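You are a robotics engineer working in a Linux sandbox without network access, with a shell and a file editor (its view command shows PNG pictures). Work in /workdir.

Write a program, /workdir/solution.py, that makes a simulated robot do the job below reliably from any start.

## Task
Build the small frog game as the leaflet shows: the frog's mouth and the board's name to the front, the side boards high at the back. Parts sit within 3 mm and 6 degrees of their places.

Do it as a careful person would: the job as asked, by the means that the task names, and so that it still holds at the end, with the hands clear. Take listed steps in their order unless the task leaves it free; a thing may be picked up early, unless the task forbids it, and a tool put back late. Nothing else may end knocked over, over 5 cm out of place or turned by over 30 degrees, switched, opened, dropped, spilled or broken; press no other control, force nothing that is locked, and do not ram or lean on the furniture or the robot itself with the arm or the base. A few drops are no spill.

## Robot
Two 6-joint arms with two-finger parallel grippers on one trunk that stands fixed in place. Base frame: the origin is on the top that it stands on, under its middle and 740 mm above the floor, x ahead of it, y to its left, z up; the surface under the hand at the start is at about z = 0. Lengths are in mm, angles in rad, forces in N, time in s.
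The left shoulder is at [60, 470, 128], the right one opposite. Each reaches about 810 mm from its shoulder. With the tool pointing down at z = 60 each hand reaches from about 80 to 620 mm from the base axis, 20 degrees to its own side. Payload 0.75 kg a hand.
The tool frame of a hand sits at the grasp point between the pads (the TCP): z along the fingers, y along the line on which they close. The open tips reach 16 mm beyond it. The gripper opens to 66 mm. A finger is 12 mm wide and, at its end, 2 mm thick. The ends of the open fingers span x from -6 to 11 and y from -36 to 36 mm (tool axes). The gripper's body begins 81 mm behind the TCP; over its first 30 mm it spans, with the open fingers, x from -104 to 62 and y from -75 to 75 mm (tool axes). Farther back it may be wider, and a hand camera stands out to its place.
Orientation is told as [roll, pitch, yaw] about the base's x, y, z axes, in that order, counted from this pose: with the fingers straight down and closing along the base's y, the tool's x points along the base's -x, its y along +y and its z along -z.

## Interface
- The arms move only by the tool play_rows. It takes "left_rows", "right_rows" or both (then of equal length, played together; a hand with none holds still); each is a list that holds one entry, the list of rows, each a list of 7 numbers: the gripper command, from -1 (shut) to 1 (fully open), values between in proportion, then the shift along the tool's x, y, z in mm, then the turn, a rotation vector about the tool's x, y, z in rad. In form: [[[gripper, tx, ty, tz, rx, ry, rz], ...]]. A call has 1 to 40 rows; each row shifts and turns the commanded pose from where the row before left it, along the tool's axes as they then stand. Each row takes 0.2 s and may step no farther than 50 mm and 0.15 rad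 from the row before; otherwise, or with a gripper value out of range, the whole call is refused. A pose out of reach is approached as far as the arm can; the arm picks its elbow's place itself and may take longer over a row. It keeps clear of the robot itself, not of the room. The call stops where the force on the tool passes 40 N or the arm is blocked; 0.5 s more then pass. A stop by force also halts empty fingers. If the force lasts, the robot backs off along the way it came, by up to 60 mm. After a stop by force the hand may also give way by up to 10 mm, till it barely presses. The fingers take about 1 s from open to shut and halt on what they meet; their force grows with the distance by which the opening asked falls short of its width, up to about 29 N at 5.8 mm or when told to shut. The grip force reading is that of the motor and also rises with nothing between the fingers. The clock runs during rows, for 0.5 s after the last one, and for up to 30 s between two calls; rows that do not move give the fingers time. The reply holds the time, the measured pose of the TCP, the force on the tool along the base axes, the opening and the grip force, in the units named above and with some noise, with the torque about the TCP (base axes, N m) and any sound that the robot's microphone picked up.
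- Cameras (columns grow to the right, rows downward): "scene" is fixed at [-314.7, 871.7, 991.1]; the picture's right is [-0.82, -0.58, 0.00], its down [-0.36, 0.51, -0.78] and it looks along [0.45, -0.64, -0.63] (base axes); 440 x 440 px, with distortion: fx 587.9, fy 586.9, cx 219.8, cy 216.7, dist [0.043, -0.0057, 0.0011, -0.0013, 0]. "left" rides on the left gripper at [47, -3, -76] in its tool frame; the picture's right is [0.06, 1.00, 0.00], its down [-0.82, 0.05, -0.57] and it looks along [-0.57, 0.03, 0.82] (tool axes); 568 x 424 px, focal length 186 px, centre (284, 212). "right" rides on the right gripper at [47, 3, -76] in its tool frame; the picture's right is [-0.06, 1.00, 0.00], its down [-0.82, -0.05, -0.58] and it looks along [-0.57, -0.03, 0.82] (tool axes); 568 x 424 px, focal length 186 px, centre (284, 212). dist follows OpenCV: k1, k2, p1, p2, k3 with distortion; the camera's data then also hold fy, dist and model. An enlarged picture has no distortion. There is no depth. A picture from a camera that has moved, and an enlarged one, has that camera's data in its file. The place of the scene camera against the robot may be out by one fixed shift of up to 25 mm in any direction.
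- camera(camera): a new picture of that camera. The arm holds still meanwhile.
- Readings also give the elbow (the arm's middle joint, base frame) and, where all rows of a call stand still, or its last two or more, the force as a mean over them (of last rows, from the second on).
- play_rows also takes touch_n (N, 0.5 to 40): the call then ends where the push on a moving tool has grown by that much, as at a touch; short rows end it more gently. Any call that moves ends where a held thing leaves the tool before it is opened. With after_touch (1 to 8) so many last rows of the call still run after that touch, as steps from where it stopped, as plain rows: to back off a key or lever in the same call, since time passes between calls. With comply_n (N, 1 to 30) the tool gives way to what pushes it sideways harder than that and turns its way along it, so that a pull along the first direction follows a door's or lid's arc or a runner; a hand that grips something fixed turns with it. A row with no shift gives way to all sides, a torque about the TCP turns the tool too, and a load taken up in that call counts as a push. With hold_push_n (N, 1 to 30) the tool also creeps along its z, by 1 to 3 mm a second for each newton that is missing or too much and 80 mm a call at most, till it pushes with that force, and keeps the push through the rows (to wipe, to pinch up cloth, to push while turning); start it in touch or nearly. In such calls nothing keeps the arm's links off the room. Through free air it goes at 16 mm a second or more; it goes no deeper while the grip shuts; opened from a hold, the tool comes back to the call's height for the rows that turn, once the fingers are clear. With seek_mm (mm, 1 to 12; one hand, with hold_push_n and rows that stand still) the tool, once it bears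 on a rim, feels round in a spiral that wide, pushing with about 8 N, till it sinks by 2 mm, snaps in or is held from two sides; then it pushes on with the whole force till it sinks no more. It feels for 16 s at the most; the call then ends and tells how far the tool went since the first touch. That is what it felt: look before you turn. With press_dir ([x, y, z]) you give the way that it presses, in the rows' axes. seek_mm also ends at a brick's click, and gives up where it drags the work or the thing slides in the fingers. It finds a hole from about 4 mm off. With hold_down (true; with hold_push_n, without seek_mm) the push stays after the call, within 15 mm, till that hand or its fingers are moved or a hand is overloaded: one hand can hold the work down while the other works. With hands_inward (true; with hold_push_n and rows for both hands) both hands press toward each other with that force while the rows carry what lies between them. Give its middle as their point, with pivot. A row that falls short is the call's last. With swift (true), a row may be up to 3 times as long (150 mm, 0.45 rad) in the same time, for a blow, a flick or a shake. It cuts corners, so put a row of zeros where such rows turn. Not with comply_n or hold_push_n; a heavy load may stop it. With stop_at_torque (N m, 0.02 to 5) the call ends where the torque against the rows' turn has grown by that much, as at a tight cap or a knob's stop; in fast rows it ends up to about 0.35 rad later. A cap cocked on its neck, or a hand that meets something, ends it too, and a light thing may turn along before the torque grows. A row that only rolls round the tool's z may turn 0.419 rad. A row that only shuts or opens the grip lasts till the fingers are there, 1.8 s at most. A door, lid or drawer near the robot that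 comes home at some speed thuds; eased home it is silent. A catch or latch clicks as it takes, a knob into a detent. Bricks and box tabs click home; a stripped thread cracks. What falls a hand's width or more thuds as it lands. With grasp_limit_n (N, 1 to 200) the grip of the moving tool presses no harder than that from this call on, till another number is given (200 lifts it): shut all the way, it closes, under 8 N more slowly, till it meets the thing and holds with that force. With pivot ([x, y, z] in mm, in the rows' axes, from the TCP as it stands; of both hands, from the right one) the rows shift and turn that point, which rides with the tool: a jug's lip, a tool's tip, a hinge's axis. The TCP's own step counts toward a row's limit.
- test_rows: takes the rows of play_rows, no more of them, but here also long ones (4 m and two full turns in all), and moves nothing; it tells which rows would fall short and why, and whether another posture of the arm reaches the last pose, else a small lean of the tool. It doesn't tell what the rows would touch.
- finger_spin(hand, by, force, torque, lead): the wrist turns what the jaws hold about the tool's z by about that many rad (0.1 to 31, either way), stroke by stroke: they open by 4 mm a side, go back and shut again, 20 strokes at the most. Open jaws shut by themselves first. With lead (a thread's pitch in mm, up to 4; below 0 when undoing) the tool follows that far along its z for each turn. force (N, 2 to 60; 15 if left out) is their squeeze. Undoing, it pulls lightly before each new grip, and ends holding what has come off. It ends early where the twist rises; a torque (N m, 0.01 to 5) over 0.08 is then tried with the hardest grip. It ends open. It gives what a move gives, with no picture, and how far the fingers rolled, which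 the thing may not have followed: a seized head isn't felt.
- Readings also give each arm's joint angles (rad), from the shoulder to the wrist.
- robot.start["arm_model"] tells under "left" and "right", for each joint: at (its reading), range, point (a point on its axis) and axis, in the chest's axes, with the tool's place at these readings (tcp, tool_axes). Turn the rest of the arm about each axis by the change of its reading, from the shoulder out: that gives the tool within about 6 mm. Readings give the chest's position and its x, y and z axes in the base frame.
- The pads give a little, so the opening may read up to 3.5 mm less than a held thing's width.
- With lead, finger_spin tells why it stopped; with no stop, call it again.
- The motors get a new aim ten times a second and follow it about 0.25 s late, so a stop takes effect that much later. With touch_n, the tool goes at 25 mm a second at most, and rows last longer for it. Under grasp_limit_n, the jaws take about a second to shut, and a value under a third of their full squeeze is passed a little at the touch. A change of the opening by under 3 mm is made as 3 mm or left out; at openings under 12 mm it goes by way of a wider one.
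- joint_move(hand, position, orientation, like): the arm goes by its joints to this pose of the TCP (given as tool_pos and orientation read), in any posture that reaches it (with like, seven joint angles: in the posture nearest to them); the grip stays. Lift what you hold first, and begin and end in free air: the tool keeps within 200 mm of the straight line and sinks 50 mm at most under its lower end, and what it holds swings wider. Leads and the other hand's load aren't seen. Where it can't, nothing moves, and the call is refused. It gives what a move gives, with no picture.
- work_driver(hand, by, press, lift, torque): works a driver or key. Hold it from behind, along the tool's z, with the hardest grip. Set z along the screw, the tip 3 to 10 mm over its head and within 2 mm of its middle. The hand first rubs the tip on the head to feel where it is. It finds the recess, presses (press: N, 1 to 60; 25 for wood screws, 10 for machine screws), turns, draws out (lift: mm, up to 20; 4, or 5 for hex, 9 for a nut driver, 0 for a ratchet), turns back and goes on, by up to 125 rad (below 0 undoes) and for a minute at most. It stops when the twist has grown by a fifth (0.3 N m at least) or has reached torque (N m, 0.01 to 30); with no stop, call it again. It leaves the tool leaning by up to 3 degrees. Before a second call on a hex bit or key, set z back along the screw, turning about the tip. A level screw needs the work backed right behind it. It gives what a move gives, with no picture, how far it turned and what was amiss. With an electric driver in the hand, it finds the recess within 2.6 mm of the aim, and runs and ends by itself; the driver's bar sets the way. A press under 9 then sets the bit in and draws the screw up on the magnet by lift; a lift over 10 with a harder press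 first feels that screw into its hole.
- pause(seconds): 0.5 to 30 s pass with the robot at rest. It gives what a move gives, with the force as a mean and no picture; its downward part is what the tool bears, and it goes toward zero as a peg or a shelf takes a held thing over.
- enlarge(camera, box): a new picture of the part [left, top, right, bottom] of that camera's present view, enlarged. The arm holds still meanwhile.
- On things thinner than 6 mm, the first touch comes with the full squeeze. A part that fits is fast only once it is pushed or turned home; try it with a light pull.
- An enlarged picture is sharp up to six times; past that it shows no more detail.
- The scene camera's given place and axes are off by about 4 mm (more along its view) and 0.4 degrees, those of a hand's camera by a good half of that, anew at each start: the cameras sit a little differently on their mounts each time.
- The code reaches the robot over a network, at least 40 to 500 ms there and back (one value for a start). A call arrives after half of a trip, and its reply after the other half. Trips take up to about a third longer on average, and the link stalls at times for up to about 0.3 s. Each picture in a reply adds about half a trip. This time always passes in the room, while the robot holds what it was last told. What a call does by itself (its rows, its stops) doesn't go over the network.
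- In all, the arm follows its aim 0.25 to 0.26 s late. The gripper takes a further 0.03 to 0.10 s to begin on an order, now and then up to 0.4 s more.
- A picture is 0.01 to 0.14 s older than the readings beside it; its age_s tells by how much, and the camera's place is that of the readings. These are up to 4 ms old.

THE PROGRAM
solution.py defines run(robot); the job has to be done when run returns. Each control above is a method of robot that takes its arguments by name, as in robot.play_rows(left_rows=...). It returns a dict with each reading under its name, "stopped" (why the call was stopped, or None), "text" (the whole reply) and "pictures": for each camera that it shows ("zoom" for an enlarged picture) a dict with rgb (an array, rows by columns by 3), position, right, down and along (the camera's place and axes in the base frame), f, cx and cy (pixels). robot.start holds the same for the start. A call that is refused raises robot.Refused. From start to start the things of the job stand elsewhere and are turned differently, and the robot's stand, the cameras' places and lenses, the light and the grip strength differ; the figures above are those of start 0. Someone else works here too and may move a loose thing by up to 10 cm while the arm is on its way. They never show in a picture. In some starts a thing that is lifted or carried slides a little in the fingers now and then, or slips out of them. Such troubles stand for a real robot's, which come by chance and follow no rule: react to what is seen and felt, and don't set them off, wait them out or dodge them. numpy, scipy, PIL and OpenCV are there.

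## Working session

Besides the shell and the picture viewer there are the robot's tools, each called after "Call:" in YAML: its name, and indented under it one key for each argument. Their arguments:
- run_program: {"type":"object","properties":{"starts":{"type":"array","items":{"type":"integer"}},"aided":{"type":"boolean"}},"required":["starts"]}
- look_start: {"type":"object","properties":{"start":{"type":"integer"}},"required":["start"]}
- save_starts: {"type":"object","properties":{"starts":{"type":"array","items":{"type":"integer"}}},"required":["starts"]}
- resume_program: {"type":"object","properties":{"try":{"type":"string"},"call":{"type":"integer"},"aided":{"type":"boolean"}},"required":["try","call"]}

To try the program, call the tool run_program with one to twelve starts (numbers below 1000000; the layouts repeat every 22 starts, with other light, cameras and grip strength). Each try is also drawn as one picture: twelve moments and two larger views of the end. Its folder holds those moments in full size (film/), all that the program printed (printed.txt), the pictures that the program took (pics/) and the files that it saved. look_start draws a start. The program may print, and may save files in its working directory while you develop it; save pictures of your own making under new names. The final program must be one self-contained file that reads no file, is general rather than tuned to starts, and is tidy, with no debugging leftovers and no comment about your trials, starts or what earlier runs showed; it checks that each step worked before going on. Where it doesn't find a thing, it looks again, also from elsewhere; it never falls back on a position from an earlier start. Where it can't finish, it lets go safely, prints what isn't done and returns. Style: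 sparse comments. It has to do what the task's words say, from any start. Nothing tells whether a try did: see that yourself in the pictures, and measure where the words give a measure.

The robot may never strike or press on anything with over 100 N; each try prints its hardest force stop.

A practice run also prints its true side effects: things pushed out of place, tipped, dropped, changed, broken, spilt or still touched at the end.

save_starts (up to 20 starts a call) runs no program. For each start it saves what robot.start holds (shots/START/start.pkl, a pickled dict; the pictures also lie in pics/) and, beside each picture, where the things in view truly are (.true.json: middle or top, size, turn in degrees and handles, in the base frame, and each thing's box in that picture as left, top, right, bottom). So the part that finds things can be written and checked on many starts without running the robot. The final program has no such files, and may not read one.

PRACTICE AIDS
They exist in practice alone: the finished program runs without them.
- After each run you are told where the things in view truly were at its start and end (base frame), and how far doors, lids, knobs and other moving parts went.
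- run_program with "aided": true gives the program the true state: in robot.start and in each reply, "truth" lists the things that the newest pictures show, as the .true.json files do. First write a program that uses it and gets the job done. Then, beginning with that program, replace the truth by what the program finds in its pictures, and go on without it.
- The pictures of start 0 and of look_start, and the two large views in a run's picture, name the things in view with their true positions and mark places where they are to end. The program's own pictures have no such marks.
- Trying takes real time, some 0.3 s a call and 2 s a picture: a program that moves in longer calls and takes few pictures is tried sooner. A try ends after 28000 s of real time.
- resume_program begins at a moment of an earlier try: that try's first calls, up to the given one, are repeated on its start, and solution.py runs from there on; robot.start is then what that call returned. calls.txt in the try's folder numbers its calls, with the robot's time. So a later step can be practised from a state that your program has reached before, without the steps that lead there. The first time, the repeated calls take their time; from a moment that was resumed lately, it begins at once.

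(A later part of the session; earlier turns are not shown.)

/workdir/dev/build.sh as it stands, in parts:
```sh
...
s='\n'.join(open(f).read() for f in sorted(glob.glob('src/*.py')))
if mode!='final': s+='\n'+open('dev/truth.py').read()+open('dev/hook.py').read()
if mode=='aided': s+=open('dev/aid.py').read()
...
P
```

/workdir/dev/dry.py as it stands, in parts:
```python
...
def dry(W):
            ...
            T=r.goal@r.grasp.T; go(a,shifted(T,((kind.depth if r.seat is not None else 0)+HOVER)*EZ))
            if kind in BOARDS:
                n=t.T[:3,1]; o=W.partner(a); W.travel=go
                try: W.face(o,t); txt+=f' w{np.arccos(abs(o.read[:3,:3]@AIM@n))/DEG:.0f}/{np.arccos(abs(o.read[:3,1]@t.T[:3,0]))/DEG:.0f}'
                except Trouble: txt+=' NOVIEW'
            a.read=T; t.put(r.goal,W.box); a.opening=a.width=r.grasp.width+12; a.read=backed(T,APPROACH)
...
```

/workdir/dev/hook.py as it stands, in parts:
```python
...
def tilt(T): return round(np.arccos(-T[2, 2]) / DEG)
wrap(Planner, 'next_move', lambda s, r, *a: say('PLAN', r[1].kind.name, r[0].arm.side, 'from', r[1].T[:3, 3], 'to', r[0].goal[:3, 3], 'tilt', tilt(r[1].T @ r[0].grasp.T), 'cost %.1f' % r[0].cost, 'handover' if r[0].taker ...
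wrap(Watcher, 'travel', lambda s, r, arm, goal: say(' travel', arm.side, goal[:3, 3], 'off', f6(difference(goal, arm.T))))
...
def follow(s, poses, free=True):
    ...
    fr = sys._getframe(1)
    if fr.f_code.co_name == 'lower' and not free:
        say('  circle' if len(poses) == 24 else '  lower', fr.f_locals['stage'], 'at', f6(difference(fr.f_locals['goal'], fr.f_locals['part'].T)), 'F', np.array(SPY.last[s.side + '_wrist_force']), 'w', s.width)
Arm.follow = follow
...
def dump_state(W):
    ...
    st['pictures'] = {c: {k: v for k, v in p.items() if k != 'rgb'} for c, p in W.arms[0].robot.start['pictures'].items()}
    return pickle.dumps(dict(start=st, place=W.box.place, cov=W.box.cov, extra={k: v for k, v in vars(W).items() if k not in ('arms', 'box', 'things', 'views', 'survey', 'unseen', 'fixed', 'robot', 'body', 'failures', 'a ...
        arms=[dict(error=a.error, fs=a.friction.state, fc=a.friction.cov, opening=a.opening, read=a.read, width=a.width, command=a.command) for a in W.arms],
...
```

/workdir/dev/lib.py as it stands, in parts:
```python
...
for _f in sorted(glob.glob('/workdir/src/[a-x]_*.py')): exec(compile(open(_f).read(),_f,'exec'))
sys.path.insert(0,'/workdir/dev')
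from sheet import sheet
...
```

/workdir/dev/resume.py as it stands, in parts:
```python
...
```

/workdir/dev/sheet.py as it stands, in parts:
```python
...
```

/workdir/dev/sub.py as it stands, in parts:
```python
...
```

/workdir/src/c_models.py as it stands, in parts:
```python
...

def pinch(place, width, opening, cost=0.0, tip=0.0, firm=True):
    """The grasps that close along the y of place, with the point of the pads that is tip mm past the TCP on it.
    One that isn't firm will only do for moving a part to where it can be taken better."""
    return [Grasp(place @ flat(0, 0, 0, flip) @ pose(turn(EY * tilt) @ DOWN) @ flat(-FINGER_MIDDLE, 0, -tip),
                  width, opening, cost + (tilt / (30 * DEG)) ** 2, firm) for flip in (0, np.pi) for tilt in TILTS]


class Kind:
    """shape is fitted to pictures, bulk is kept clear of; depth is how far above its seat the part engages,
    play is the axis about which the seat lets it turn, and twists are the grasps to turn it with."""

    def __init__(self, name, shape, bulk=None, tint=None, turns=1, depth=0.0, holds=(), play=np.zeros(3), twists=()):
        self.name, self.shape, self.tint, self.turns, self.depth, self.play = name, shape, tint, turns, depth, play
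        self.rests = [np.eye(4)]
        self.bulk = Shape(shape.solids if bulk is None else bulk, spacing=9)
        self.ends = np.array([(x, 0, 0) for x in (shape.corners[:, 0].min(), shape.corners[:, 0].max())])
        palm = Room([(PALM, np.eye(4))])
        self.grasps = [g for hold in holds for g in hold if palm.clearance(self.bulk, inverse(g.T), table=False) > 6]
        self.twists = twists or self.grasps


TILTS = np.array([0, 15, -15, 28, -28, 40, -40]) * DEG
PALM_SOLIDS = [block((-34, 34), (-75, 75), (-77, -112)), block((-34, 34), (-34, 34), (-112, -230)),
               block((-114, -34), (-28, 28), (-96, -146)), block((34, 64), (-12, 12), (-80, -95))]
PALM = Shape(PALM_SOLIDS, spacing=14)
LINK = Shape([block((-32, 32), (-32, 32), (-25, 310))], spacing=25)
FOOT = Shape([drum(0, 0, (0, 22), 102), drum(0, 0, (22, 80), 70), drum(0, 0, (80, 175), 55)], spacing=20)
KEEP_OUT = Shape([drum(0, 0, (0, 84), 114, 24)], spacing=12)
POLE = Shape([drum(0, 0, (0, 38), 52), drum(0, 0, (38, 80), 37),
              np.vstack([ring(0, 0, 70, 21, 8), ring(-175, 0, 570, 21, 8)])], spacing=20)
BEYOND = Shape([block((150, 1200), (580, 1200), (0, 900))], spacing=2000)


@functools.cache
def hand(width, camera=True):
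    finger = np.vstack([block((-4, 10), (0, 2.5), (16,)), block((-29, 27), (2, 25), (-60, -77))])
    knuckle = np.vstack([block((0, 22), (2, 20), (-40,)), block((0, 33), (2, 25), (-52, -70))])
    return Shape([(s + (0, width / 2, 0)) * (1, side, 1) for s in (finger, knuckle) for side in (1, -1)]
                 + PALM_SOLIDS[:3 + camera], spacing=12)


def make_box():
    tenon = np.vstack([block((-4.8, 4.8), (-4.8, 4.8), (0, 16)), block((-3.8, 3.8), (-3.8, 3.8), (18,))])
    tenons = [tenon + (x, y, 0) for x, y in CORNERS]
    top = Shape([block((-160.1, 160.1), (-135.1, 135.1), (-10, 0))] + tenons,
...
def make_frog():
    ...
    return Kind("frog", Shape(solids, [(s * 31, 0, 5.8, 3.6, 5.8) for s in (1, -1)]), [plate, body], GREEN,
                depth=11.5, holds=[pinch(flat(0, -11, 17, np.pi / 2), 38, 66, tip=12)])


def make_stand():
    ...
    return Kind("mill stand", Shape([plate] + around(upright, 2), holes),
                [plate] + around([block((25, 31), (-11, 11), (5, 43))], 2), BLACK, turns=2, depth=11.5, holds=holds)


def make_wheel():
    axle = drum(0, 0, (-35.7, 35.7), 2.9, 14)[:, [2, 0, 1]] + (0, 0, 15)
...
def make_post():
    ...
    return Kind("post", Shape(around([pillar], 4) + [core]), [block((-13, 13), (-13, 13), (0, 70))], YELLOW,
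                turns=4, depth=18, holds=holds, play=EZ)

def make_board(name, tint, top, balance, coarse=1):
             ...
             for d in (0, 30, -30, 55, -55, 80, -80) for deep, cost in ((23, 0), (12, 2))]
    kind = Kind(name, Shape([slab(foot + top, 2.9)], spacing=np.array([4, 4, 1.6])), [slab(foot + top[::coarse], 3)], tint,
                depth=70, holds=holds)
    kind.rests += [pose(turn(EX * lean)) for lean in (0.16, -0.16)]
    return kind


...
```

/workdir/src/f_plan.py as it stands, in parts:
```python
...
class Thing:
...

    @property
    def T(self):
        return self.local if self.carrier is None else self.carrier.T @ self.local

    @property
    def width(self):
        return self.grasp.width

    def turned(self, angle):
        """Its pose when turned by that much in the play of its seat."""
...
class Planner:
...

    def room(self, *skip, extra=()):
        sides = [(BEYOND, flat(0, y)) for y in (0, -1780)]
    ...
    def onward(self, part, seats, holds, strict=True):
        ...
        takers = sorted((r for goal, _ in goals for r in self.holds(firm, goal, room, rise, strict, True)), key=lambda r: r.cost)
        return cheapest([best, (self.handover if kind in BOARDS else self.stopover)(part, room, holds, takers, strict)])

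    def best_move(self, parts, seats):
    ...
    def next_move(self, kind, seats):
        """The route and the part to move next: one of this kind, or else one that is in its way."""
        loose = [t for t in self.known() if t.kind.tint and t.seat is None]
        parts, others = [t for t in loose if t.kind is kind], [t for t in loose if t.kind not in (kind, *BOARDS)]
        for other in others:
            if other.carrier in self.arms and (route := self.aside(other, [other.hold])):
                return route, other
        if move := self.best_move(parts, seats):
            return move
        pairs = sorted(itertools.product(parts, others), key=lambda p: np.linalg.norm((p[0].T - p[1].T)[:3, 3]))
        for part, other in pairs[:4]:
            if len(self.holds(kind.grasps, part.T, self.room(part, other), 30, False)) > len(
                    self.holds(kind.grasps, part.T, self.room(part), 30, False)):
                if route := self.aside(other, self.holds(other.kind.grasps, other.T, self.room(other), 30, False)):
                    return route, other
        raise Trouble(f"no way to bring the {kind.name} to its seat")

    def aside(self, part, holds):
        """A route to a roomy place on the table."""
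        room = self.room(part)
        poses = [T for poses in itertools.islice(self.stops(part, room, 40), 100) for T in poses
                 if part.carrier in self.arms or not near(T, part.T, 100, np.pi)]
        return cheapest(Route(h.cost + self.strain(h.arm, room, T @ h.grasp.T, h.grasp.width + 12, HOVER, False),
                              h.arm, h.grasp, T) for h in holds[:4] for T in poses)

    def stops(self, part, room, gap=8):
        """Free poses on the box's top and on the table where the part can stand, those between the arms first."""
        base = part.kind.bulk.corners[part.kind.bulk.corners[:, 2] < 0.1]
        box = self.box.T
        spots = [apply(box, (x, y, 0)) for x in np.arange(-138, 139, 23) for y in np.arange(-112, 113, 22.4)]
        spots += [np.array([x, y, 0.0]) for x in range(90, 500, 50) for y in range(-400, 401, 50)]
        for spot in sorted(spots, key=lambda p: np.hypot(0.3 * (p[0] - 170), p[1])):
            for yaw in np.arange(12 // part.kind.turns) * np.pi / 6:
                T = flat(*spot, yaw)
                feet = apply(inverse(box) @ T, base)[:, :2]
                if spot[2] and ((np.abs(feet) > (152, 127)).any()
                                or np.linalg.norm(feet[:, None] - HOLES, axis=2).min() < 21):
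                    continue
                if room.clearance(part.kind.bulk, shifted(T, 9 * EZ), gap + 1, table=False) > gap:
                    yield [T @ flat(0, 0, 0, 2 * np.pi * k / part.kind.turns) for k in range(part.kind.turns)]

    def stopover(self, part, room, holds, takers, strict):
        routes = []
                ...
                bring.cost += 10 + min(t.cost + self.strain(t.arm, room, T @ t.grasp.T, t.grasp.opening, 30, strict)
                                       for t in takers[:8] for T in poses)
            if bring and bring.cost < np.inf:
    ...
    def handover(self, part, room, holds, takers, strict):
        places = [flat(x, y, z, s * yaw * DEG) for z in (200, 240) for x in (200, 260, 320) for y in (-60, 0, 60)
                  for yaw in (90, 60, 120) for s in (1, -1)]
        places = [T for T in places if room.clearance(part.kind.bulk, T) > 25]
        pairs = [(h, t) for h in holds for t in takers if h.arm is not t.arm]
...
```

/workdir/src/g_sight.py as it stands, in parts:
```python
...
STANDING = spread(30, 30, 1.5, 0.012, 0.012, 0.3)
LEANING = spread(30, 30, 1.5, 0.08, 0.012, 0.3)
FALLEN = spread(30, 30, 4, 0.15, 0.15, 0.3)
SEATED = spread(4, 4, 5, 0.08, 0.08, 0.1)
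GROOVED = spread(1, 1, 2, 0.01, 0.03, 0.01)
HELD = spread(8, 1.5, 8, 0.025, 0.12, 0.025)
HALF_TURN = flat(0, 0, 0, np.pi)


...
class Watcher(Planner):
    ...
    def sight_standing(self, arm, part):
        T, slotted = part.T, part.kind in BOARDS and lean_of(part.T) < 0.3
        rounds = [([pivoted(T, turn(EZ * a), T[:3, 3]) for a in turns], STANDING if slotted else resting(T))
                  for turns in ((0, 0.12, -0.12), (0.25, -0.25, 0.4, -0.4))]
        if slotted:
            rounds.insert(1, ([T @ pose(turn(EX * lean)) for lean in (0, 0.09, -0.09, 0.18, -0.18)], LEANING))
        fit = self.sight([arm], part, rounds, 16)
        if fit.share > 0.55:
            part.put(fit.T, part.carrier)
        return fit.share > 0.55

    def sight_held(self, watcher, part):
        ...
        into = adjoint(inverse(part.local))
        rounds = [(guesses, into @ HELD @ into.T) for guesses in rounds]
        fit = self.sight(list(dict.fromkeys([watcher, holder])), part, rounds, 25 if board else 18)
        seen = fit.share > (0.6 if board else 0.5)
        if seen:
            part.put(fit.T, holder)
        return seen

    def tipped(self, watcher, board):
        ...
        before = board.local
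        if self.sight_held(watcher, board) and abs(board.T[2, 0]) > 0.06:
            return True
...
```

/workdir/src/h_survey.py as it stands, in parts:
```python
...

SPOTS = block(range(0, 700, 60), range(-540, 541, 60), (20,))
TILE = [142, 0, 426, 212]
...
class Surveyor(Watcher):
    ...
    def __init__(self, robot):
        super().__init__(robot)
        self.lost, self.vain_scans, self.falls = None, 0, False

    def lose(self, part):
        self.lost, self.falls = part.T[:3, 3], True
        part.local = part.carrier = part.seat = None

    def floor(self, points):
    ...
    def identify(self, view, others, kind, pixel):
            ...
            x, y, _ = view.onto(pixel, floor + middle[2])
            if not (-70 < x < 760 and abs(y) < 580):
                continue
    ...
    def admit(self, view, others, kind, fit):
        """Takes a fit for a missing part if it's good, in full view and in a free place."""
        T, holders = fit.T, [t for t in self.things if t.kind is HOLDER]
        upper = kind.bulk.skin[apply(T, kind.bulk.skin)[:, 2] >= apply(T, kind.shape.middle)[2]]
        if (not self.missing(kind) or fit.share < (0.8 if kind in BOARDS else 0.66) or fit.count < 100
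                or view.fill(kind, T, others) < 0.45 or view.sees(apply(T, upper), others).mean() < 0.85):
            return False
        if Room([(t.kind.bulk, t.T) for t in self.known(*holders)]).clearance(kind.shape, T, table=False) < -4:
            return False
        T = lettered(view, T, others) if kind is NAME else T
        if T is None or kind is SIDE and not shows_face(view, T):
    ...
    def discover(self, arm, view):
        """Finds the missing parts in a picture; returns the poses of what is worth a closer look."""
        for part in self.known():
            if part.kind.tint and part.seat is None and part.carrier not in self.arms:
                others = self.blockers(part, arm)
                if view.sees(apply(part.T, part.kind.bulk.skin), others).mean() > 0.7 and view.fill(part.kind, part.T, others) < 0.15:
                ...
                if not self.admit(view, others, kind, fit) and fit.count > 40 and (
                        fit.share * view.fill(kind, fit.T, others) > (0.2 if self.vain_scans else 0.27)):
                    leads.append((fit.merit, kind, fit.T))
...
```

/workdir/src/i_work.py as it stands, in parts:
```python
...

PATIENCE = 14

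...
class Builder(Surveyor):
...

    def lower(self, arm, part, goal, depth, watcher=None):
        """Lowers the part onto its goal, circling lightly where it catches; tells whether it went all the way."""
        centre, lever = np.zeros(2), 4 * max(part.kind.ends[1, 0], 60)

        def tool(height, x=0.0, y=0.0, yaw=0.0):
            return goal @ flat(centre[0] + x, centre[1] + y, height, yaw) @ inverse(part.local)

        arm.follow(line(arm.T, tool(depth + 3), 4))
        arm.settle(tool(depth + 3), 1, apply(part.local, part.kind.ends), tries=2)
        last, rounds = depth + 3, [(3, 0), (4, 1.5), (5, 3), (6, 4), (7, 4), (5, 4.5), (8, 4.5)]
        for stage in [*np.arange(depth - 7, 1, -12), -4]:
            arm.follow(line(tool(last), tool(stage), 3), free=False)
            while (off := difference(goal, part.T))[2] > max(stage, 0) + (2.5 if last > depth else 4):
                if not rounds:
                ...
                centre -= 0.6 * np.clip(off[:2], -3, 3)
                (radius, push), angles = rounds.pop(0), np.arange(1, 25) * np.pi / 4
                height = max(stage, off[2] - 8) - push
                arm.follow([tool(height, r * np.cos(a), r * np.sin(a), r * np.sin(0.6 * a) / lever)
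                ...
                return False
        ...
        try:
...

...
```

View /workdir/pics/a.png

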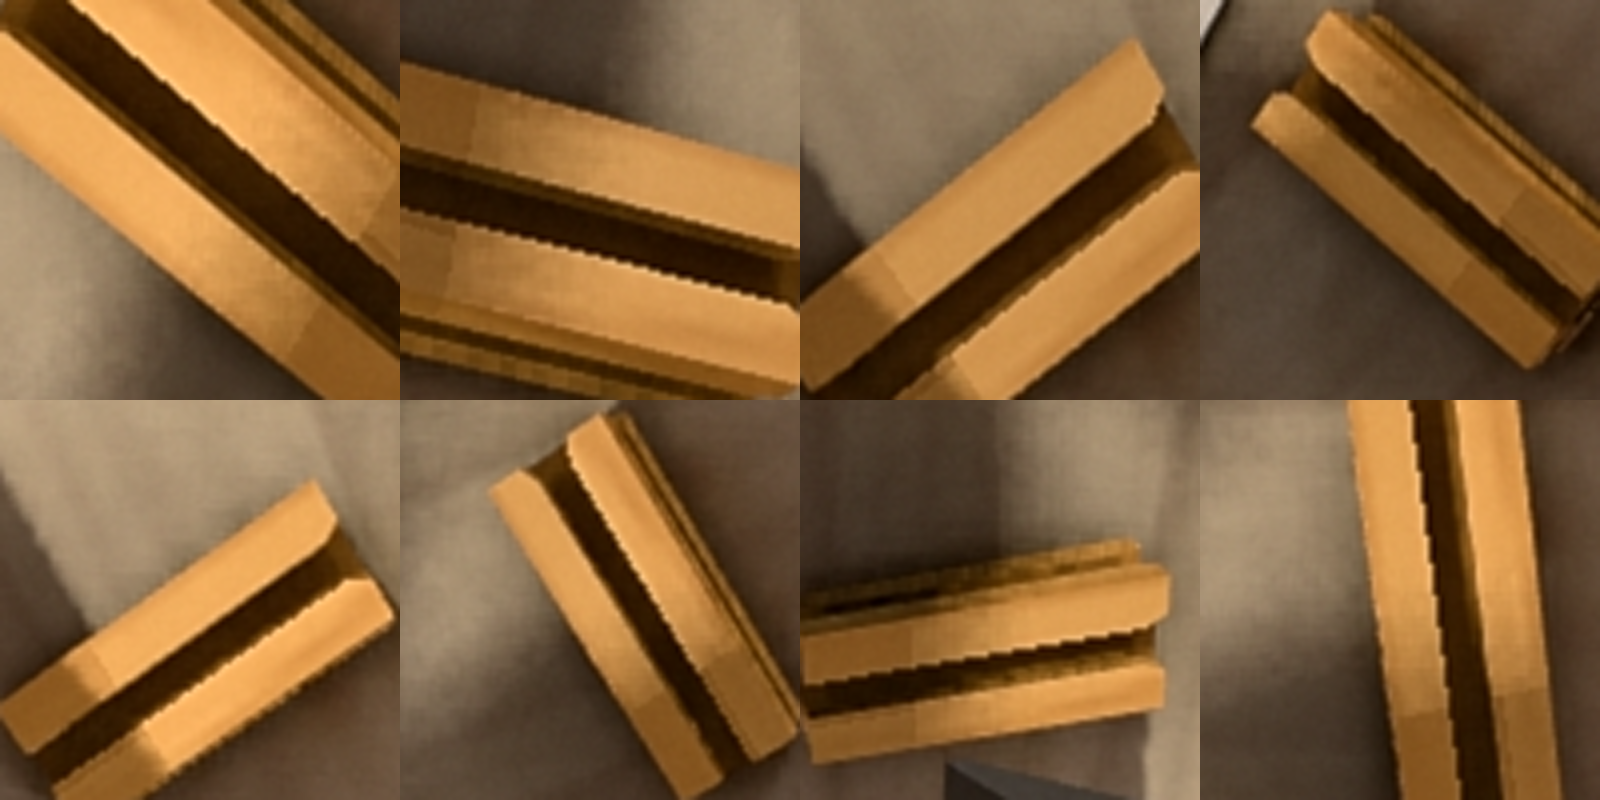

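```bash
cd /workdir && cp -r src /tmp/src_027 && cat > /tmp/e1.py <<'P'
import sys; sys.path.insert(0,'/workdir/dev')
from sub import sub
sub('src/c_models.py',
('''def pinch(place, width, opening, cost=0.0, tip=0.0, firm=True):
    """The grasps that close along the y of place, with the point of the pads that is tip mm past the TCP on it.
    One that isn't firm will only do for moving a part to where it can be taken better."""
    return [Grasp(place @ flat(0, 0, 0, flip) @ pose(turn(EY * tilt) @ DOWN) @ flat(-FINGER_MIDDLE, 0, -tip),
                  width, opening, cost + (tilt / (30 * DEG)) ** 2, firm) for flip in (0, np.pi) for tilt in TILTS]
''','''def pinch(place, width, opening, cost=0.0, tip=0.0, firm=True, tilts=(0, 15, -15, 28, -28, 40, -40)):
    """The grasps that close along the y of place, with the point of the pads that is tip mm past the TCP on it.
    One that isn't firm will only do for moving a part to where it can be taken better."""
    return [Grasp(place @ flat(0, 0, 0, flip) @ pose(turn(EY * tilt * DEG) @ DOWN) @ flat(-FINGER_MIDDLE, 0, -tip),
                  width, opening, cost + (tilt / 30) ** 2, firm) for flip in (0, np.pi) for tilt in tilts]
'''),
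('''    play is the axis about which the seat lets it turn, and twists are the grasps to turn it with."""

    def __init__(self, name, shape, bulk=None, tint=None, turns=1, depth=0.0, holds=(), play=np.zeros(3), twists=()):
        self.name, self.shape, self.tint, self.turns, self.depth, self.play = name, shape, tint, turns, depth, play
        self.rests = [np.eye(4)]
''','''    play is the axis about which the seat lets it turn, and twists are the grasps to turn it with.
    sides are the directions in which it may come to lie, and handles the places and widths to take it by then."""

    def __init__(self, name, shape, bulk=None, tint=None, turns=1, depth=0.0, holds=(), play=np.zeros(3), twists=(),
                 sides=(), handles=()):
        self.name, self.shape, self.tint, self.turns, self.depth, self.play = name, shape, tint, turns, depth, play
        self.rests, self.handles = [np.eye(4)] + [self.laid(unit(np.array(side))) for side in sides], handles
'''),
('''        self.twists = twists or self.grasps


TILTS = np.array([0, 15, -15, 28, -28, 40, -40]) * DEG
''','''        self.twists = twists or self.grasps

    def laid(self, direction, short=0.0):
        """Its pose on the floor when tipped till this direction points down, or till it's that short of it."""
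        axis = unit(np.cross(direction, -EZ) + 1e-6 * EX)
        T = pivoted(np.eye(4), turn(axis * max(np.arccos(-direction[2]) - short, 0)), self.shape.middle)
        return shifted(T, -apply(T, self.shape.corners)[:, 2].min() * EZ)

    def rescues(self, T):
        """The grasps for a part that lies at T; they cost by how far they leave it from upright."""
        floor, grasps = apply(T, self.shape.corners)[:, 2].min(), []
        for place, width in self.handles:
            middle, line = (T @ place)[:3, 3], (T @ place)[:3, 1]
            x = unit(np.cross(line, EZ))
            level = pose(np.column_stack([x, line, np.cross(x, line)]), middle)
            for g in pinch(level, width, min(width + 22, 66), tip=8, tilts=(0, 20, -20, 36, -36, 44, -44, 50, -50)):
                gripper = hand(g.opening)
                lift = max(floor + 3.5 - apply(g.T, gripper.corners)[:, 2].min(), 0)
                tool = inverse(T) @ shifted(g.T, lift * EZ)
                if abs(line[2]) < 0.5 and lift < 8 and Room([(gripper, tool)]).clearance(self.shape, np.eye(4), 1, False) > 0:
                    grasps.append(Grasp(tool, width, g.opening, 20 * lean_of(self.laid(tool[:3, 2], SET_TILT)), False))
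        return grasps


SET_TILT = 42 * DEG
'''),
('''                depth=11.5, holds=[pinch(flat(0, -11, 17, np.pi / 2), 38, 66, tip=12)])
''','''                depth=11.5, holds=[pinch(flat(0, -11, 17, np.pi / 2), 38, 66, tip=12)],
                sides=[(0, 77, 64), (0, -95, -31), (91, 0, 42), (-91, 0, 42), (46, -83, 31), (-46, -83, 31)],
                handles=[(flat(0, -6, 28, np.pi / 2), 38), (flat(31, 0, 3), 48), (flat(-31, 0, 3), 48)])
'''),
('''BLACK, turns=2, depth=11.5, holds=holds)


def make_wheel''','''BLACK, turns=2, depth=11.5, holds=holds,
                sides=[(0, 95, 31), (93, 0, 38), (0, 0, 1)],
                handles=[(flat(x, 0, 24, np.pi / 2), 6) for x in (28, -28)] + [(flat(x, 0, 3), 46) for x in (0, 30, -30)])


def make_wheel'''),
('''BLACK, turns=2, depth=11.5, holds=holds)


def make_post''','''BLACK, turns=2, depth=11.5, holds=holds,
                sides=[(0, 1, 0), (83, 0, 56)],
                handles=[(flat(0, 0, 19, np.pi / 2), 41), (flat(19, 0, 20), 18), (flat(-19, 0, 20), 18)])


def make_post'''),
('''turns=4, depth=18, holds=holds, play=EZ)''','''turns=4, depth=18, holds=holds, play=EZ, sides=[(1, 0, 0), (0, 0, 1)],
                handles=[(flat(0, 0, z, a), 26) for z in (44, 20) for a in (0, np.pi / 2)])'''),
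('''    kind = Kind(name, Shape([slab(foot + top, 2.9)], spacing=np.array([4, 4, 1.6])), [slab(foot + top[::coarse], 3)], tint,
                depth=70, holds=holds)
    kind.rests += [pose(turn(EX * lean)) for lean in (0.16, -0.16)]
    return kind
''','''    return Kind(name, Shape([slab(foot + top, 2.9)], spacing=np.array([4, 4, 1.6])), [slab(foot + top[::coarse], 3)], tint,
                depth=70, holds=holds, sides=[(0, 16, -99), (0, -16, -99), (0, 1, 0), (0, -1, 0)])
'''))

sub('src/f_plan.py',
('''        loose = [t for t in self.known() if t.kind.tint and t.seat is None]
        parts, others = [t for t in loose if t.kind is kind], [t for t in loose if t.kind not in (kind, *BOARDS)]
        for other in others:
            if other.carrier in self.arms and (route := self.aside(other, [other.hold])):
                return route, other
        if move := self.best_move(parts, seats):
            return move
        pairs = sorted(itertools.product(parts, others), key=lambda p: np.linalg.norm((p[0].T - p[1].T)[:3, 3]))
        for part, other in pairs[:4]:
            if len(self.holds(kind.grasps, part.T, self.room(part, other), 30, False)) > len(
                    self.holds(kind.grasps, part.T, self.room(part), 30, False)):
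                if route := self.aside(other, self.holds(other.kind.grasps, other.T, self.room(other), 30, False)):
                    return route, other
        raise Trouble(f"no way to bring the {kind.name} to its seat")

    def aside(self, part, holds):
        """A route to a roomy place on the table."""
        room = self.room(part)
        poses = [T for poses in itertools.islice(self.stops(part, room, 40), 100) for T in poses
                 if part.carrier in self.arms or not near(T, part.T, 100, np.pi)]
        return cheapest(Route(h.cost + self.strain(h.arm, room, T @ h.grasp.T, h.grasp.width + 12, HOVER, False),
                              h.arm, h.grasp, T) for h in holds[:4] for T in poses)

    def stops(self, part, room, gap=8):
        """Free poses on the box's top and on the table where the part can stand, those between the arms first."""
        base = part.kind.bulk.corners[part.kind.bulk.corners[:, 2] < 0.1]
        box = self.box.T
        spots = [apply(box, (x, y, 0)) for x in np.arange(-138, 139, 23) for y in np.arange(-112, 113, 22.4)]
        spots += [np.array([x, y, 0.0]) for x in range(90, 500, 50) for y in range(-400, 401, 50)]
        for spot in sorted(spots, key=lambda p: np.hypot(0.3 * (p[0] - 170), p[1])):
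            for yaw in np.arange(12 // part.kind.turns) * np.pi / 6:
                T = flat(*spot, yaw)
                feet = apply(inverse(box) @ T, base)[:, :2]
                if spot[2] and ((np.abs(feet) > (152, 127)).any()
                                or np.linalg.norm(feet[:, None] - HOLES, axis=2).min() < 21):
                    continue
                if room.clearance(part.kind.bulk, shifted(T, 9 * EZ), gap + 1, table=False) > gap:
                    yield [T @ flat(0, 0, 0, 2 * np.pi * k / part.kind.turns) for k in range(part.kind.turns)]

    def stopover(self, part, room, holds, takers, strict):
        routes = []
        for poses in itertools.islice(self.stops(part, room), 400 if holds and takers else 0):
''','''        loose = self.loose()
        held = [t for t in loose if t.carrier in self.arms]
        parts = [t for t in held or loose if t.kind is kind]
        ready = [t for t in parts if not t.fallen]
        if move := ready and self.best_move(ready, seats):
            return move
        for part in held or [t for t in parts if t.fallen]:
            if route := self.aside(part):
                return route, part
        pairs = [(part, other) for part in parts for other in loose if other is not part and not held]
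        for part, other in sorted(pairs, key=lambda p: np.linalg.norm((p[0].T - p[1].T)[:3, 3]))[:4]:
            counts = [len(self.holds(part.grasps, part.T, self.room(part, t), 30, False)) for t in (other, None)]
            if counts[0] > counts[1] and (route := self.aside(other)):
                return route, other
        return None

    def aside(self, part):
        """A route that stands a part up in a roomy place, or first lays it so that it can be stood up."""
        if part.kind in BOARDS:
            return None
        room, held, grasps = self.room(part), part.carrier in self.arms, part.grasps
        holds = [part.hold] if held else self.holds(grasps, part.T, room, 30, False)
        best = [g for g in grasps if not part.fallen or g.cost < min(other.cost for other in grasps) + 3]
        routes = []
        for h in [h for h in holds if held or h.grasp in best][:4]:
            stops = self.stops(part, room, 40, part.kind.laid(h.grasp.T[:3, 2], SET_TILT))
            routes += [Route(h.cost + self.strain(h.arm, room, T @ h.grasp.T, h.grasp.width + 12, HOVER, False), h.arm, h.grasp, T)
                       for poses in itertools.islice(stops, 200) for T in poses
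                       if held or part.fallen or not near(T, part.T, 100, np.pi)]
        if (route := cheapest(routes)) or not part.fallen:
            return route
        takers = [Route(g.cost, arm, g) for g in best for arm in self.arms]
        return self.stopover(self.stops(part, room, 40, part.kind.laid(-part.T[2, :3])), room, holds[::-1], takers, False)

    def stops(self, part, room, gap=8, rest=np.eye(4)):
        """Free poses on the box's top and on the table where the part can rest, those between the arms first."""
        base, box, upright = part.kind.bulk.corners[part.kind.bulk.corners[:, 2] < 0.1], self.box.T, lean_of(rest) < 0.01
        turns = part.kind.turns if upright else 1
        spots = [apply(box, (x, y, 0)) for x in np.arange(-138, 139, 23) for y in np.arange(-112, 113, 22.4) if upright]
        spots += [np.array([x, y, 0.0]) for x in range(90, 500, 50) for y in range(-400, 401, 50)]
        for spot in sorted(spots, key=lambda p: np.hypot(0.3 * (p[0] - 170), p[1])):
            for yaw in np.arange(12 // turns) * np.pi / 6:
                T = flat(*spot, yaw) @ rest
                feet = apply(inverse(box) @ T, base)[:, :2]
                if spot[2] and ((np.abs(feet) > (152, 127)).any()
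                                or np.linalg.norm(feet[:, None] - HOLES, axis=2).min() < 21):
                    continue
                if room.clearance(part.kind.bulk, shifted(T, 9 * EZ), gap + 1, table=False) > gap:
                    yield [T @ flat(0, 0, 0, 2 * np.pi * k / turns) for k in range(turns)]

    def stopover(self, stops, room, holds, takers, strict):
        routes = []
        for poses in itertools.islice(stops, 400 if holds and takers else 0):
'''),
('''        return cheapest([best, (self.handover if kind in BOARDS else self.stopover)(part, room, holds, takers, strict)])
''','''        if kind in BOARDS:
            return cheapest([best, self.handover(part, room, holds, takers, strict)])
        return cheapest([best, self.stopover(self.stops(part, room), room, holds, takers, strict)])
'''),
('''        places = [flat(x, y, z, s * yaw * DEG) for z in (200, 240) for x in (200, 260, 320) for y in (-60, 0, 60)
                  for yaw in (90, 60, 120) for s in (1, -1)]
''','''        places = [flat(x, y, z, s * yaw * DEG) @ pose(turn(EY * pitch)) for z in (200, 240) for x in (200, 260, 320)
                  for y in (-60, 0, 60) for yaw in (90, 60, 120) for s in (1, -1)
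                  for pitch in ((0, 0.4, -0.4) if part.carrier in self.arms else (0,))]
'''),
('''    def turned(self, angle):''','''    @property
    def fallen(self):
        return lean_of(self.T) > 0.3 and not isinstance(self.carrier, Arm)

    @property
    def grasps(self):
        return self.kind.rescues(self.T) if self.fallen else self.kind.grasps

    def turned(self, angle):'''),
('''    def room(self, *skip, extra=()):''','''    def loose(self):
        return [t for t in self.known() if t.kind.tint and t.seat is None]

    def room(self, *skip, extra=()):'''))

sub('src/g_sight.py',
('''LEANING = spread(30, 30, 1.5, 0.08, 0.012, 0.3)
''','''SLOTTED = spread(3, 10, 1.5, 0.012, 0.012, 0.05)
'''),
('''HELD = spread(8, 1.5, 8, 0.025, 0.12, 0.025)
''','''HELD = spread(8, 1.5, 8, 0.025, 0.12, 0.025)
TWISTED = spread(8, 8, 8, 0.15, 0.15, 0.05)
'''),
('''        T, slotted = part.T, part.kind in BOARDS and lean_of(part.T) < 0.3
        rounds = [([pivoted(T, turn(EZ * a), T[:3, 3]) for a in turns], STANDING if slotted else resting(T))
                  for turns in ((0, 0.12, -0.12), (0.25, -0.25, 0.4, -0.4))]
        if slotted:
            rounds.insert(1, ([T @ pose(turn(EX * lean)) for lean in (0, 0.09, -0.09, 0.18, -0.18)], LEANING))
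        fit = self.sight([arm], part, rounds, 16)
        if fit.share > 0.55:
            part.put(fit.T, part.carrier)
        return fit.share > 0.55
''','''        """Measures a part before it's taken. A board shows only its edge then, which tells little but its side."""
        T, slotted = part.T, part.kind in BOARDS and not part.fallen
        turns = [(0, 0.03, -0.03) * 3] if slotted else [(0, 0.12, -0.12), (0.25, -0.25, 0.4, -0.4)]
        rounds = [([pivoted(T, turn(EZ * a), apply(T, part.kind.shape.middle)) for a in each],
                   SLOTTED if slotted else resting(T)) for each in turns]
        fit = self.sight([arm], part, rounds, 10 if slotted else 16)
        seen = fit.share > (0.7 if slotted else 0.55)
        if seen:
            part.put(fit.T, part.carrier)
        return seen
'''),
('''        rounds = [(guesses, into @ HELD @ into.T) for guesses in rounds]
''','''        rounds = [(guesses, into @ HELD @ into.T) for guesses in rounds]
        if not board:
            middle = apply(part.T, part.kind.shape.middle)
            rounds.append(([shifted(pivoted(part.T, holder.T[:3, :3] @ turn((roll, a, 0)) @ holder.T[:3, :3].T, middle), down * slide)
                            for slide in (0, 10) for a in (0, 0.25, -0.25) for roll in (0.2, -0.2, 0.45, -0.45, 0.7, -0.7)],
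                           into @ TWISTED @ into.T))
'''),
('abs(board.T[2, 0]) > 0.06','abs(board.T[2, 0]) > 0.1'))

sub('src/h_survey.py',
('range(0, 700, 60)','range(-120, 700, 60)'),
('if not (-70 < x < 760','if not (-190 < x < 760'),
('''        self.lost, self.vain_scans, self.falls = None, 0, False

    def lose(self, part):
        self.lost, self.falls = part.T[:3, 3], True
        part.local = part.carrier = part.seat = None
''','''        self.lost, self.vain_scans, self.falls, self.hints = None, 0, False, []

    def lose(self, part):
        """Forgets where a part is, and with a board the others that share its holder."""
        self.lost, self.falls, self.hints = part.T[:3, 3], True, []
        for each in [part] + [t for t in self.loose() if t.kind in BOARDS and part.kind in BOARDS]:
            each.local = each.carrier = each.seat = None
'''),
('''        """Takes a fit for a missing part if it's good, in full view and in a free place."""
        T, holders = fit.T, [t for t in self.things if t.kind is HOLDER]
        upper = kind.bulk.skin[apply(T, kind.bulk.skin)[:, 2] >= apply(T, kind.shape.middle)[2]]
        if (not self.missing(kind) or fit.share < (0.8 if kind in BOARDS else 0.66) or fit.count < 100
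                or view.fill(kind, T, others) < 0.45 or view.sees(apply(T, upper), others).mean() < 0.85):
            return False
        if Room([(t.kind.bulk, t.T) for t in self.known(*holders)]).clearance(kind.shape, T, table=False) < -4:
            return False
''','''        """Takes a fit for a missing part if it's in full view, in a free place, and good or seen from two sides."""
        T, holders, fill = fit.T, [t for t in self.things if t.kind is HOLDER], view.fill(kind, fit.T, others)
        upper = kind.bulk.skin[apply(T, kind.bulk.skin)[:, 2] >= apply(T, kind.shape.middle)[2]]
        confirmed = any(k is kind and not near(eye, view.T, 40, np.pi) and near(T @ flat(0, 0, 0, 2 * np.pi * n / k.turns), F, 9, 0.25)
                        for k, F, eye in self.hints for n in range(k.turns))
        self.hints.append((kind, T, view.T))
        if (not self.missing(kind) or fit.share < (0.8 if kind in BOARDS else 0.62) or fit.count < 100 or fill < 0.25
                or not (confirmed or fit.share > 0.74 and fit.share * fill > 0.55 and lean_of(T) < 0.3)
                or view.sees(apply(T, upper), others).mean() < 0.85
                or Room([(t.kind.bulk, t.T) for t in self.known(*holders)]).clearance(kind.shape, T, table=False) < -4):
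            return False
'''),
('''        for part in self.known():
            if part.kind.tint and part.seat is None and part.carrier not in self.arms:
''','''        for part in self.loose():
            if part.carrier not in self.arms:
'''),
('(0.2 if self.vain_scans else 0.27)','(0.18 if self.vain_scans or fit.count > 180 else 0.27)'))

sub('src/i_work.py',
('PATIENCE = 14','PATIENCE = 20'),
('''        def tool(height, x=0.0, y=0.0, yaw=0.0):
            return goal @ flat(centre[0] + x, centre[1] + y, height, yaw) @ inverse(part.local)
''','''        def tool(height, x=0.0, y=0.0, yaw=0.0):
            return goal @ flat(centre[0] + x, centre[1] + y, height, yaw) @ inverse(part.local)

        def circle(top, bottom, radius):
            angles = np.arange(1, 25) * np.pi / 4
            arm.follow([tool(z, r * np.cos(a), r * np.sin(a), r * np.sin(0.6 * a) / lever) for z, a, r in
                        zip(np.linspace(top, bottom, 24), angles, radius * np.sin(angles / 6))], free=False)
'''),
('''            arm.follow(line(tool(last), tool(stage), 3), free=False)
''','''            if watcher and last > depth:
                # A board that catches turns in the fingers instead of stopping them, so it circles all the way in.
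                circle(depth + 1, depth - 4, 3)
                circle(depth - 4, depth - 10, 4)
            else:
                arm.follow(line(tool(last), tool(stage), 3), free=False)
'''),
('''                (radius, push), angles = rounds.pop(0), np.arange(1, 25) * np.pi / 4
                height = max(stage, off[2] - 8) - push
                arm.follow([tool(height, r * np.cos(a), r * np.sin(a), r * np.sin(0.6 * a) / lever)
                            for a, r in zip(angles, radius * np.sin(angles / 6))], free=False)
''','''                radius, push = rounds.pop(0)
                height = max(stage, off[2] - 8) - push
                circle(height, height, radius)
'''),
('''    def lower(self, arm, part, goal, depth, watcher=None):
        """Lowers the part onto its goal, circling lightly where it catches; tells whether it went all the way."""
        centre, lever = np.zeros(2), 4 * max(part.kind.ends[1, 0], 60)
''','''    def set_down(self, arm, part, goal):
        """Lowers the part onto a plain surface; tells whether it got there, give or take a slide in the fingers."""
        for height in (10, 3, -4):
            arm.line(shifted(goal, height * EZ) @ inverse(part.local), 4, free=False)
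            if (part.T - goal)[2, 3] > height + 7:
                break
        return (part.T - goal)[2, 3] < 25

    def lower(self, arm, part, goal, watcher=None):
        """Lowers the part onto its seat, circling lightly where it catches; tells whether it went all the way."""
        centre, lever, depth = np.zeros(2), 4 * max(part.kind.ends[1, 0], 60), part.kind.depth
'''),
('''        if watcher is not arm:
            self.face(watcher, part)
            self.sight_box(watcher)
        for looks in range(4):
            if on_box and not self.sight_box(arm):
''','''        if watcher is not arm:
            self.face(watcher, part)
        watched = watcher is not arm and self.sight_box(watcher)
        for looks in range(4):
            if on_box and not self.sight_box(arm) and not watched:
'''),
('''            down = self.lower(arm, part, self.box.T @ seat, depth, None if watcher is arm else watcher)
''','''            goal = self.box.T @ seat
            down = self.lower(arm, part, goal, None if watcher is arm else watcher) if seating else self.set_down(arm, part, goal)
'''),
('''        if seating:
            self.trim(part, 3, watcher)
''','''        if seating:
            self.trim(part, 3, watcher)
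        elif lean_of(route.goal) > 0.05:
            self.lose(part)
'''),
('''            if not any(t.kind is kind and t.seat is None for t in self.known()):
                self.lost = self.box.T[:3, 3]
                return False
            self.unseen = [item for item in self.unseen if item[0] is not LOW_THINGS]
            route, part = self.next_move(kind, seats)
''','''            parts = [t for t in self.loose() if t.kind is kind]
            if not parts:
                self.lost = self.box.T[:3, 3]
                return False
            self.unseen = [item for item in self.unseen if item[0] is not LOW_THINGS]
            route, part = self.next_move(kind, seats) or (None, parts[0])
            if route is None:
                if not any(map(self.load, self.arms)):
                    self.lose(part)
                raise Trouble(f"no way to bring the {kind.name} to its seat")
'''),
('''            self.lower(arm, part, T, 0)
''','''            self.set_down(arm, part, T)
'''))
sub('dev/hook.py',
("lambda s, r, *a: say('PLAN',","lambda s, r, *a: r and say('PLAN',"),
("'stop' if r[0].seat is None else '',","'stop lean %.0f' % (lean_of(r[0].goal) / DEG) if r[0].seat is None else '',"),
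("""    if fr.f_code.co_name == 'lower' and not free:
        say('  circle' if len(poses) == 24 else '  lower',""","""    if fr.f_code.co_name == 'circle': fr = sys._getframe(2)
    if fr.f_code.co_name == 'lower' and not free:
        say('  circle' if len(poses) == 24 else '  lower',"""),
("'failures', 'aim',","'failures', 'hints', 'aim',"))
P
python /tmp/e1.py && python - <<'P'
exec(open('/workdir/dev/lib.py').read())
for k in (FROG,STAND,BRIDGE,POST):
    for r in k.rests[1:]:
        t=time.time(); G=k.rescues(r); m=min([g.cost for g in G],default=-1)
        print(k.name,-r[2,:3].round(2),len(G),'least lean %.0f'%(m/20/DEG),[(g.width,tilt(r@g.T),round(g.cost/20/DEG)) for g in G if g.cost<m+3],'%.2f'%(time.time()-t))
P
```

```text
frog [-0.    0.77  0.64] 7 least lean 38 [(38, 44, 44), (38, 50, 38), (38, 44, 44), (38, 50, 38)] 0.30
frog [-0.   -0.95 -0.31] 12 least lean 0 [(38, 36, 0), (38, 44, 0), (38, 50, 0), (38, 36, 0), (38, 44, 0), (38, 50, 0)] 0.16
frog [ 0.91 -0.    0.42] 34 least lean 23 [(48, 44, 29), (48, 44, 29), (48, 50, 23), (48, 44, 29), (48, 50, 23), (48, 44, 29), (48, 50, 23)] 0.12
frog [-0.91 -0.    0.42] 34 least lean 23 [(48, 44, 29), (48, 50, 23), (48, 44, 29), (48, 50, 23), (48, 44, 29), (48, 50, 23), (48, 44, 29)] 0.12
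frog [ 0.46 -0.83  0.31] 7 least lean 18 [(38, 50, 24), (38, 55, 18), (38, 50, 24)] 0.05
frog [-0.46 -0.83  0.31] 7 least lean 18 [(38, 50, 24), (38, 55, 18), (38, 50, 24)] 0.05
mill stand [-0.    0.95  0.31] 14 least lean 16 [(6, 44, 22), (6, 44, 22), (6, 50, 16), (6, 44, 22), (6, 44, 22), (6, 50, 16)] 0.10
mill stand [ 0.93 -0.    0.38] 52 least lean 20 [(46, 44, 26), (46, 50, 20), (46, 44, 26), (46, 50, 20), (46, 44, 26), (46, 44, 26), (46, 50, 20), (46, 44, 26), (46, 50, 20), (46, 44, 26), (46, 50, 20)] 0.04
mill stand [-0. -0.  1.] 54 least lean 88 [(46, 44, 94), (46, 44, 94), (46, 50, 88), (46, 50, 88), (46, 44, 94), (46, 44, 94), (46, 50, 88), (46, 50, 88), (46, 44, 94), (46, 44, 94), (46, 50, 88), (46, 50, 88), (46, 44, 94), (46, 44, 94), (46, 50, 88), (46, 50, 88), (46, 44, 94), (46, 44, 94), (46, 50, 88), (46, 50, 88), (46, 44, 94), (46, 44, 94), (46, 50, 88), (46, 50, 88)] 0.07
bridge [-0.  1. -0.] 9 least lean 0 [(41, 44, 4), (41, 44, 4), (41, 50, 0)] 0.05
bridge [ 0.83 -0.    0.56] 20 least lean 32 [(18, 44, 38), (18, 50, 32), (18, 44, 38), (18, 50, 32)] 0.02
post [ 1. -0. -0.] 32 least lean 0 [(26, 44, 4), (26, 44, 4), (26, 50, 0), (26, 44, 4), (26, 44, 4), (26, 50, 0)] 0.03
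post [-0. -0.  1.] 72 least lean 88 [(26, 44, 94), (26, 44, 94), (26, 50, 88), (26, 50, 88), (26, 44, 94), (26, 44, 94), (26, 50, 88), (26, 50, 88), (26, 44, 94), (26, 44, 94), (26, 50, 88), (26, 50, 88), (26, 44, 94), (26, 44, 94), (26, 50, 88), (26, 50, 88), (26, 44, 94), (26, 44, 94), (26, 50, 88), (26, 50, 88), (26, 44, 94), (26, 44, 94), (26, 50, 88), (26, 50, 88), (26, 44, 94), (26, 44, 94), (26, 50, 88), (26, 50, 88), (26, 44, 94), (26, 44, 94), (26, 50, 88), (26, 50, 88)] 0.04
```

```bash
cd /workdir && python - <<'P'
import sys; sys.path.insert(0,'/workdir/dev')
from sub import sub
sub('src/f_plan.py',
('''        takers = [Route(g.cost, arm, g) for g in best for arm in self.arms]
        return self.stopover(self.stops(part, room, 40, part.kind.laid(-part.T[2, :3])), room, holds[::-1], takers, False)
''','''        holds = sorted((Route(h.cost - h.grasp.cost, h.arm, h.grasp) for h in holds), key=lambda h: h.cost)
        takers = [Route(g.cost, arm, g) for g in best for arm in self.arms]
        return self.stopover(self.stops(part, room, 40, part.kind.laid(-part.T[2, :3])), room, holds[:3], takers, False)
'''),
('for t in takers[:8] for T in poses)','for t in takers[:16] for T in poses)'))
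P
python dev/resume.py 027_start4; cat > /tmp/t_ly.py <<'P'
exec(open('/workdir/dev/lib.py').read())
W=state('027_start4',int(sys.argv[1])); rng=np.random.default_rng(int(sys.argv[2]))
print([(t.kind.name[:5],t.seat is not None) for t in W.known()])
for kind in (POST,BRIDGE,STAND,FROG):
  part=next(t for t in W.things if t.kind is kind); save=(part.local,part.carrier,part.seat); part.seat=None
  for r in kind.rests[1:4]:
    res=[]
    for n in range(10 if kind is POST and lean_of(r)<2 else 3):
        while True:
            T=flat(rng.uniform(100,520),rng.uniform(-450,-80),0,rng.uniform(0,6.3))@r
            if W.room(part).clearance(kind.bulk,T,table=False)>3: break
        part.put(T); t=time.time(); steps=[]
        for k in range(3):
            route=W.aside(part)
            if not route: steps.append('X'); break
            steps.append('%s%.0f'%(route.arm.side[0],lean_of(route.goal)/DEG)); 
            if abs(lean_of(route.goal)-lean_of(r))>.05: break
            part.put(route.goal)
        res.append('>'.join(steps)+'(%.0fs)'%(time.time()-t))
    print(kind.name,round(lean_of(r)/DEG),*res,flush=True)
  part.local,part.carrier,part.seat=save
P
timeout 560 python /tmp/t_ly.py $(python dev/resume.py 027_start4 | python -c "print(eval(input())[1])") 0
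```

```text
[23, 101, 111, 128, 137, 154, 163, 179, 194, 207, 220, 228, 240, 252, 270, 279, 298, 306, 320, 330, 347, 358, 375, 382, 383, 387, 458, 462, 470, 485, 558, 562, 637, 641, 722]
[('frog', False), ('mill ', False), ('paddl', False), ('bridg', False), ('bridg', False), ('post', False), ('post', False), ('post', False), ('post', False), ('name ', False), ('side ', False), ('side ', False), ('box', False), ('leafl', False), ('board', False), ('board', False), ('board', False)]
post 90 r90>r4(3s) r0(1s) r90>r4(3s) r90>r4(3s) r4(2s) r0(2s) r90>r4(3s) X(0s) r90>r4(3s) r90>r4(3s)
post 180 r94(2s) r88(2s) r88(2s)
bridge 90 X(0s) r90>r4(2s) r90>r4(2s)
bridge 124 r38(1s) X(0s) r124>r32(3s)
mill stand 108 r108>r22(3s) r16(3s) r108>r22(3s)
mill stand 112 r26(3s) r26(2s) r112>r20(3s)
mill stand 180 r88(3s) r88(3s) r88(2s)
frog 130 X(0s) r38(1s) X(0s)
frog 72 r72>r0(4s) r0(3s) r0(3s)
frog 115 r23(3s) r115>r23(5s) r23(3s)
```

```bash
cd /workdir && cat > /tmp/t_ly2.py <<'P'
exec(open('/workdir/dev/lib.py').read())
W=state('027_start4',101); rng=np.random.default_rng(1)
for kind in (POST,BRIDGE,STAND,FROG):
  part=next(t for t in W.things if t.kind is kind); save=(part.local,part.carrier,part.seat); part.seat=None
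  for r in kind.rests[1:]:
    G=kind.rescues(r); a=b=0; N=40
    for n in range(N):
        while True:
            T=flat(rng.uniform(100,520),rng.uniform(-450,-80),0,rng.uniform(0,6.3))@r
            if W.room(part).clearance(kind.bulk,T,table=False)>3: break
        a+=bool(W.holds(G,T,W.room(part),30,False)); b+=bool(W.holds(G,T,W.room(*[t for t in W.loose()]),30,False))
    print(kind.name,round(lean_of(r)/DEG),a/N,b/N,sorted((g.width,tilt(r@g.T)) for g in G)[:12],flush=True)
  part.local,part.carrier,part.seat=save
P
timeout 560 python /tmp/t_ly2.py
```

```text
post 90 0.9 0.975 [(26, 0), (26, 0), (26, 0), (26, 0), (26, 20), (26, 20), (26, 20), (26, 20), (26, 20), (26, 20), (26, 20), (26, 20)]
post 180 1.0 1.0 [(26, 0), (26, 0), (26, 0), (26, 0), (26, 0), (26, 0), (26, 0), (26, 0), (26, 20), (26, 20), (26, 20), (26, 20)]
bridge 90 0.725 0.875 [(41, 0), (41, 0), (41, 20), (41, 20), (41, 36), (41, 36), (41, 44), (41, 44), (41, 50)]
bridge 124 0.975 0.975 [(18, 0), (18, 0), (18, 0), (18, 0), (18, 20), (18, 20), (18, 20), (18, 20), (18, 36), (18, 36), (18, 36), (18, 36)]
mill stand 108 0.875 0.95 [(6, 20), (6, 20), (6, 20), (6, 20), (6, 36), (6, 36), (6, 36), (6, 36), (6, 44), (6, 44), (6, 44), (6, 44)]
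mill stand 112 0.95 0.975 [(46, 0), (46, 0), (46, 0), (46, 0), (46, 0), (46, 0), (46, 20), (46, 20), (46, 20), (46, 20), (46, 20), (46, 20)]
mill stand 180 1.0 1.0 [(46, 0), (46, 0), (46, 0), (46, 0), (46, 0), (46, 0), (46, 20), (46, 20), (46, 20), (46, 20), (46, 20), (46, 20)]
frog 130 0.75 0.875 [(38, 20), (38, 36), (38, 36), (38, 44), (38, 44), (38, 50), (38, 50)]
frog 72 0.95 0.975 [(38, 0), (38, 0), (38, 20), (38, 20), (38, 20), (38, 20), (38, 36), (38, 36), (38, 44), (38, 44), (38, 50), (38, 50)]
frog 115 1.0 1.0 [(48, 0), (48, 0), (48, 0), (48, 0), (48, 20), (48, 20), (48, 20), (48, 20), (48, 20), (48, 20), (48, 20), (48, 20)]
frog 115 0.975 0.975 [(48, 0), (48, 0), (48, 0), (48, 0), (48, 20), (48, 20), (48, 20), (48, 20), (48, 20), (48, 20), (48, 20), (48, 20)]
frog 108 0.625 0.725 [(38, 33), (38, 33), (38, 44), (38, 44), (38, 50), (38, 50), (38, 55)]
frog 108 0.7 0.85 [(38, 33), (38, 33), (38, 44), (38, 44), (38, 50), (38, 50), (38, 55)]
```

```bash
cd /workdir && python - <<'P'
import sys; sys.path.insert(0,'/workdir/dev')
from sub import sub
sub('src/c_models.py',
('''handles=[(flat(0, 0, 19, np.pi / 2), 41), (flat(19, 0, 20), 18), (flat(-19, 0, 20), 18)])''',
'''handles=[(flat(0, 0, 19, np.pi / 2), 41)] + [(flat(x, 0, 19, a), width) for x in (19, -19)
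                                                             for a, width in ((0, 18), (np.pi / 2, 3))])'''))
P
python dev/resume.py 027_start4 383 && dev/build.sh dev dev/_state.py
```

```text
dev 2024 lines
```

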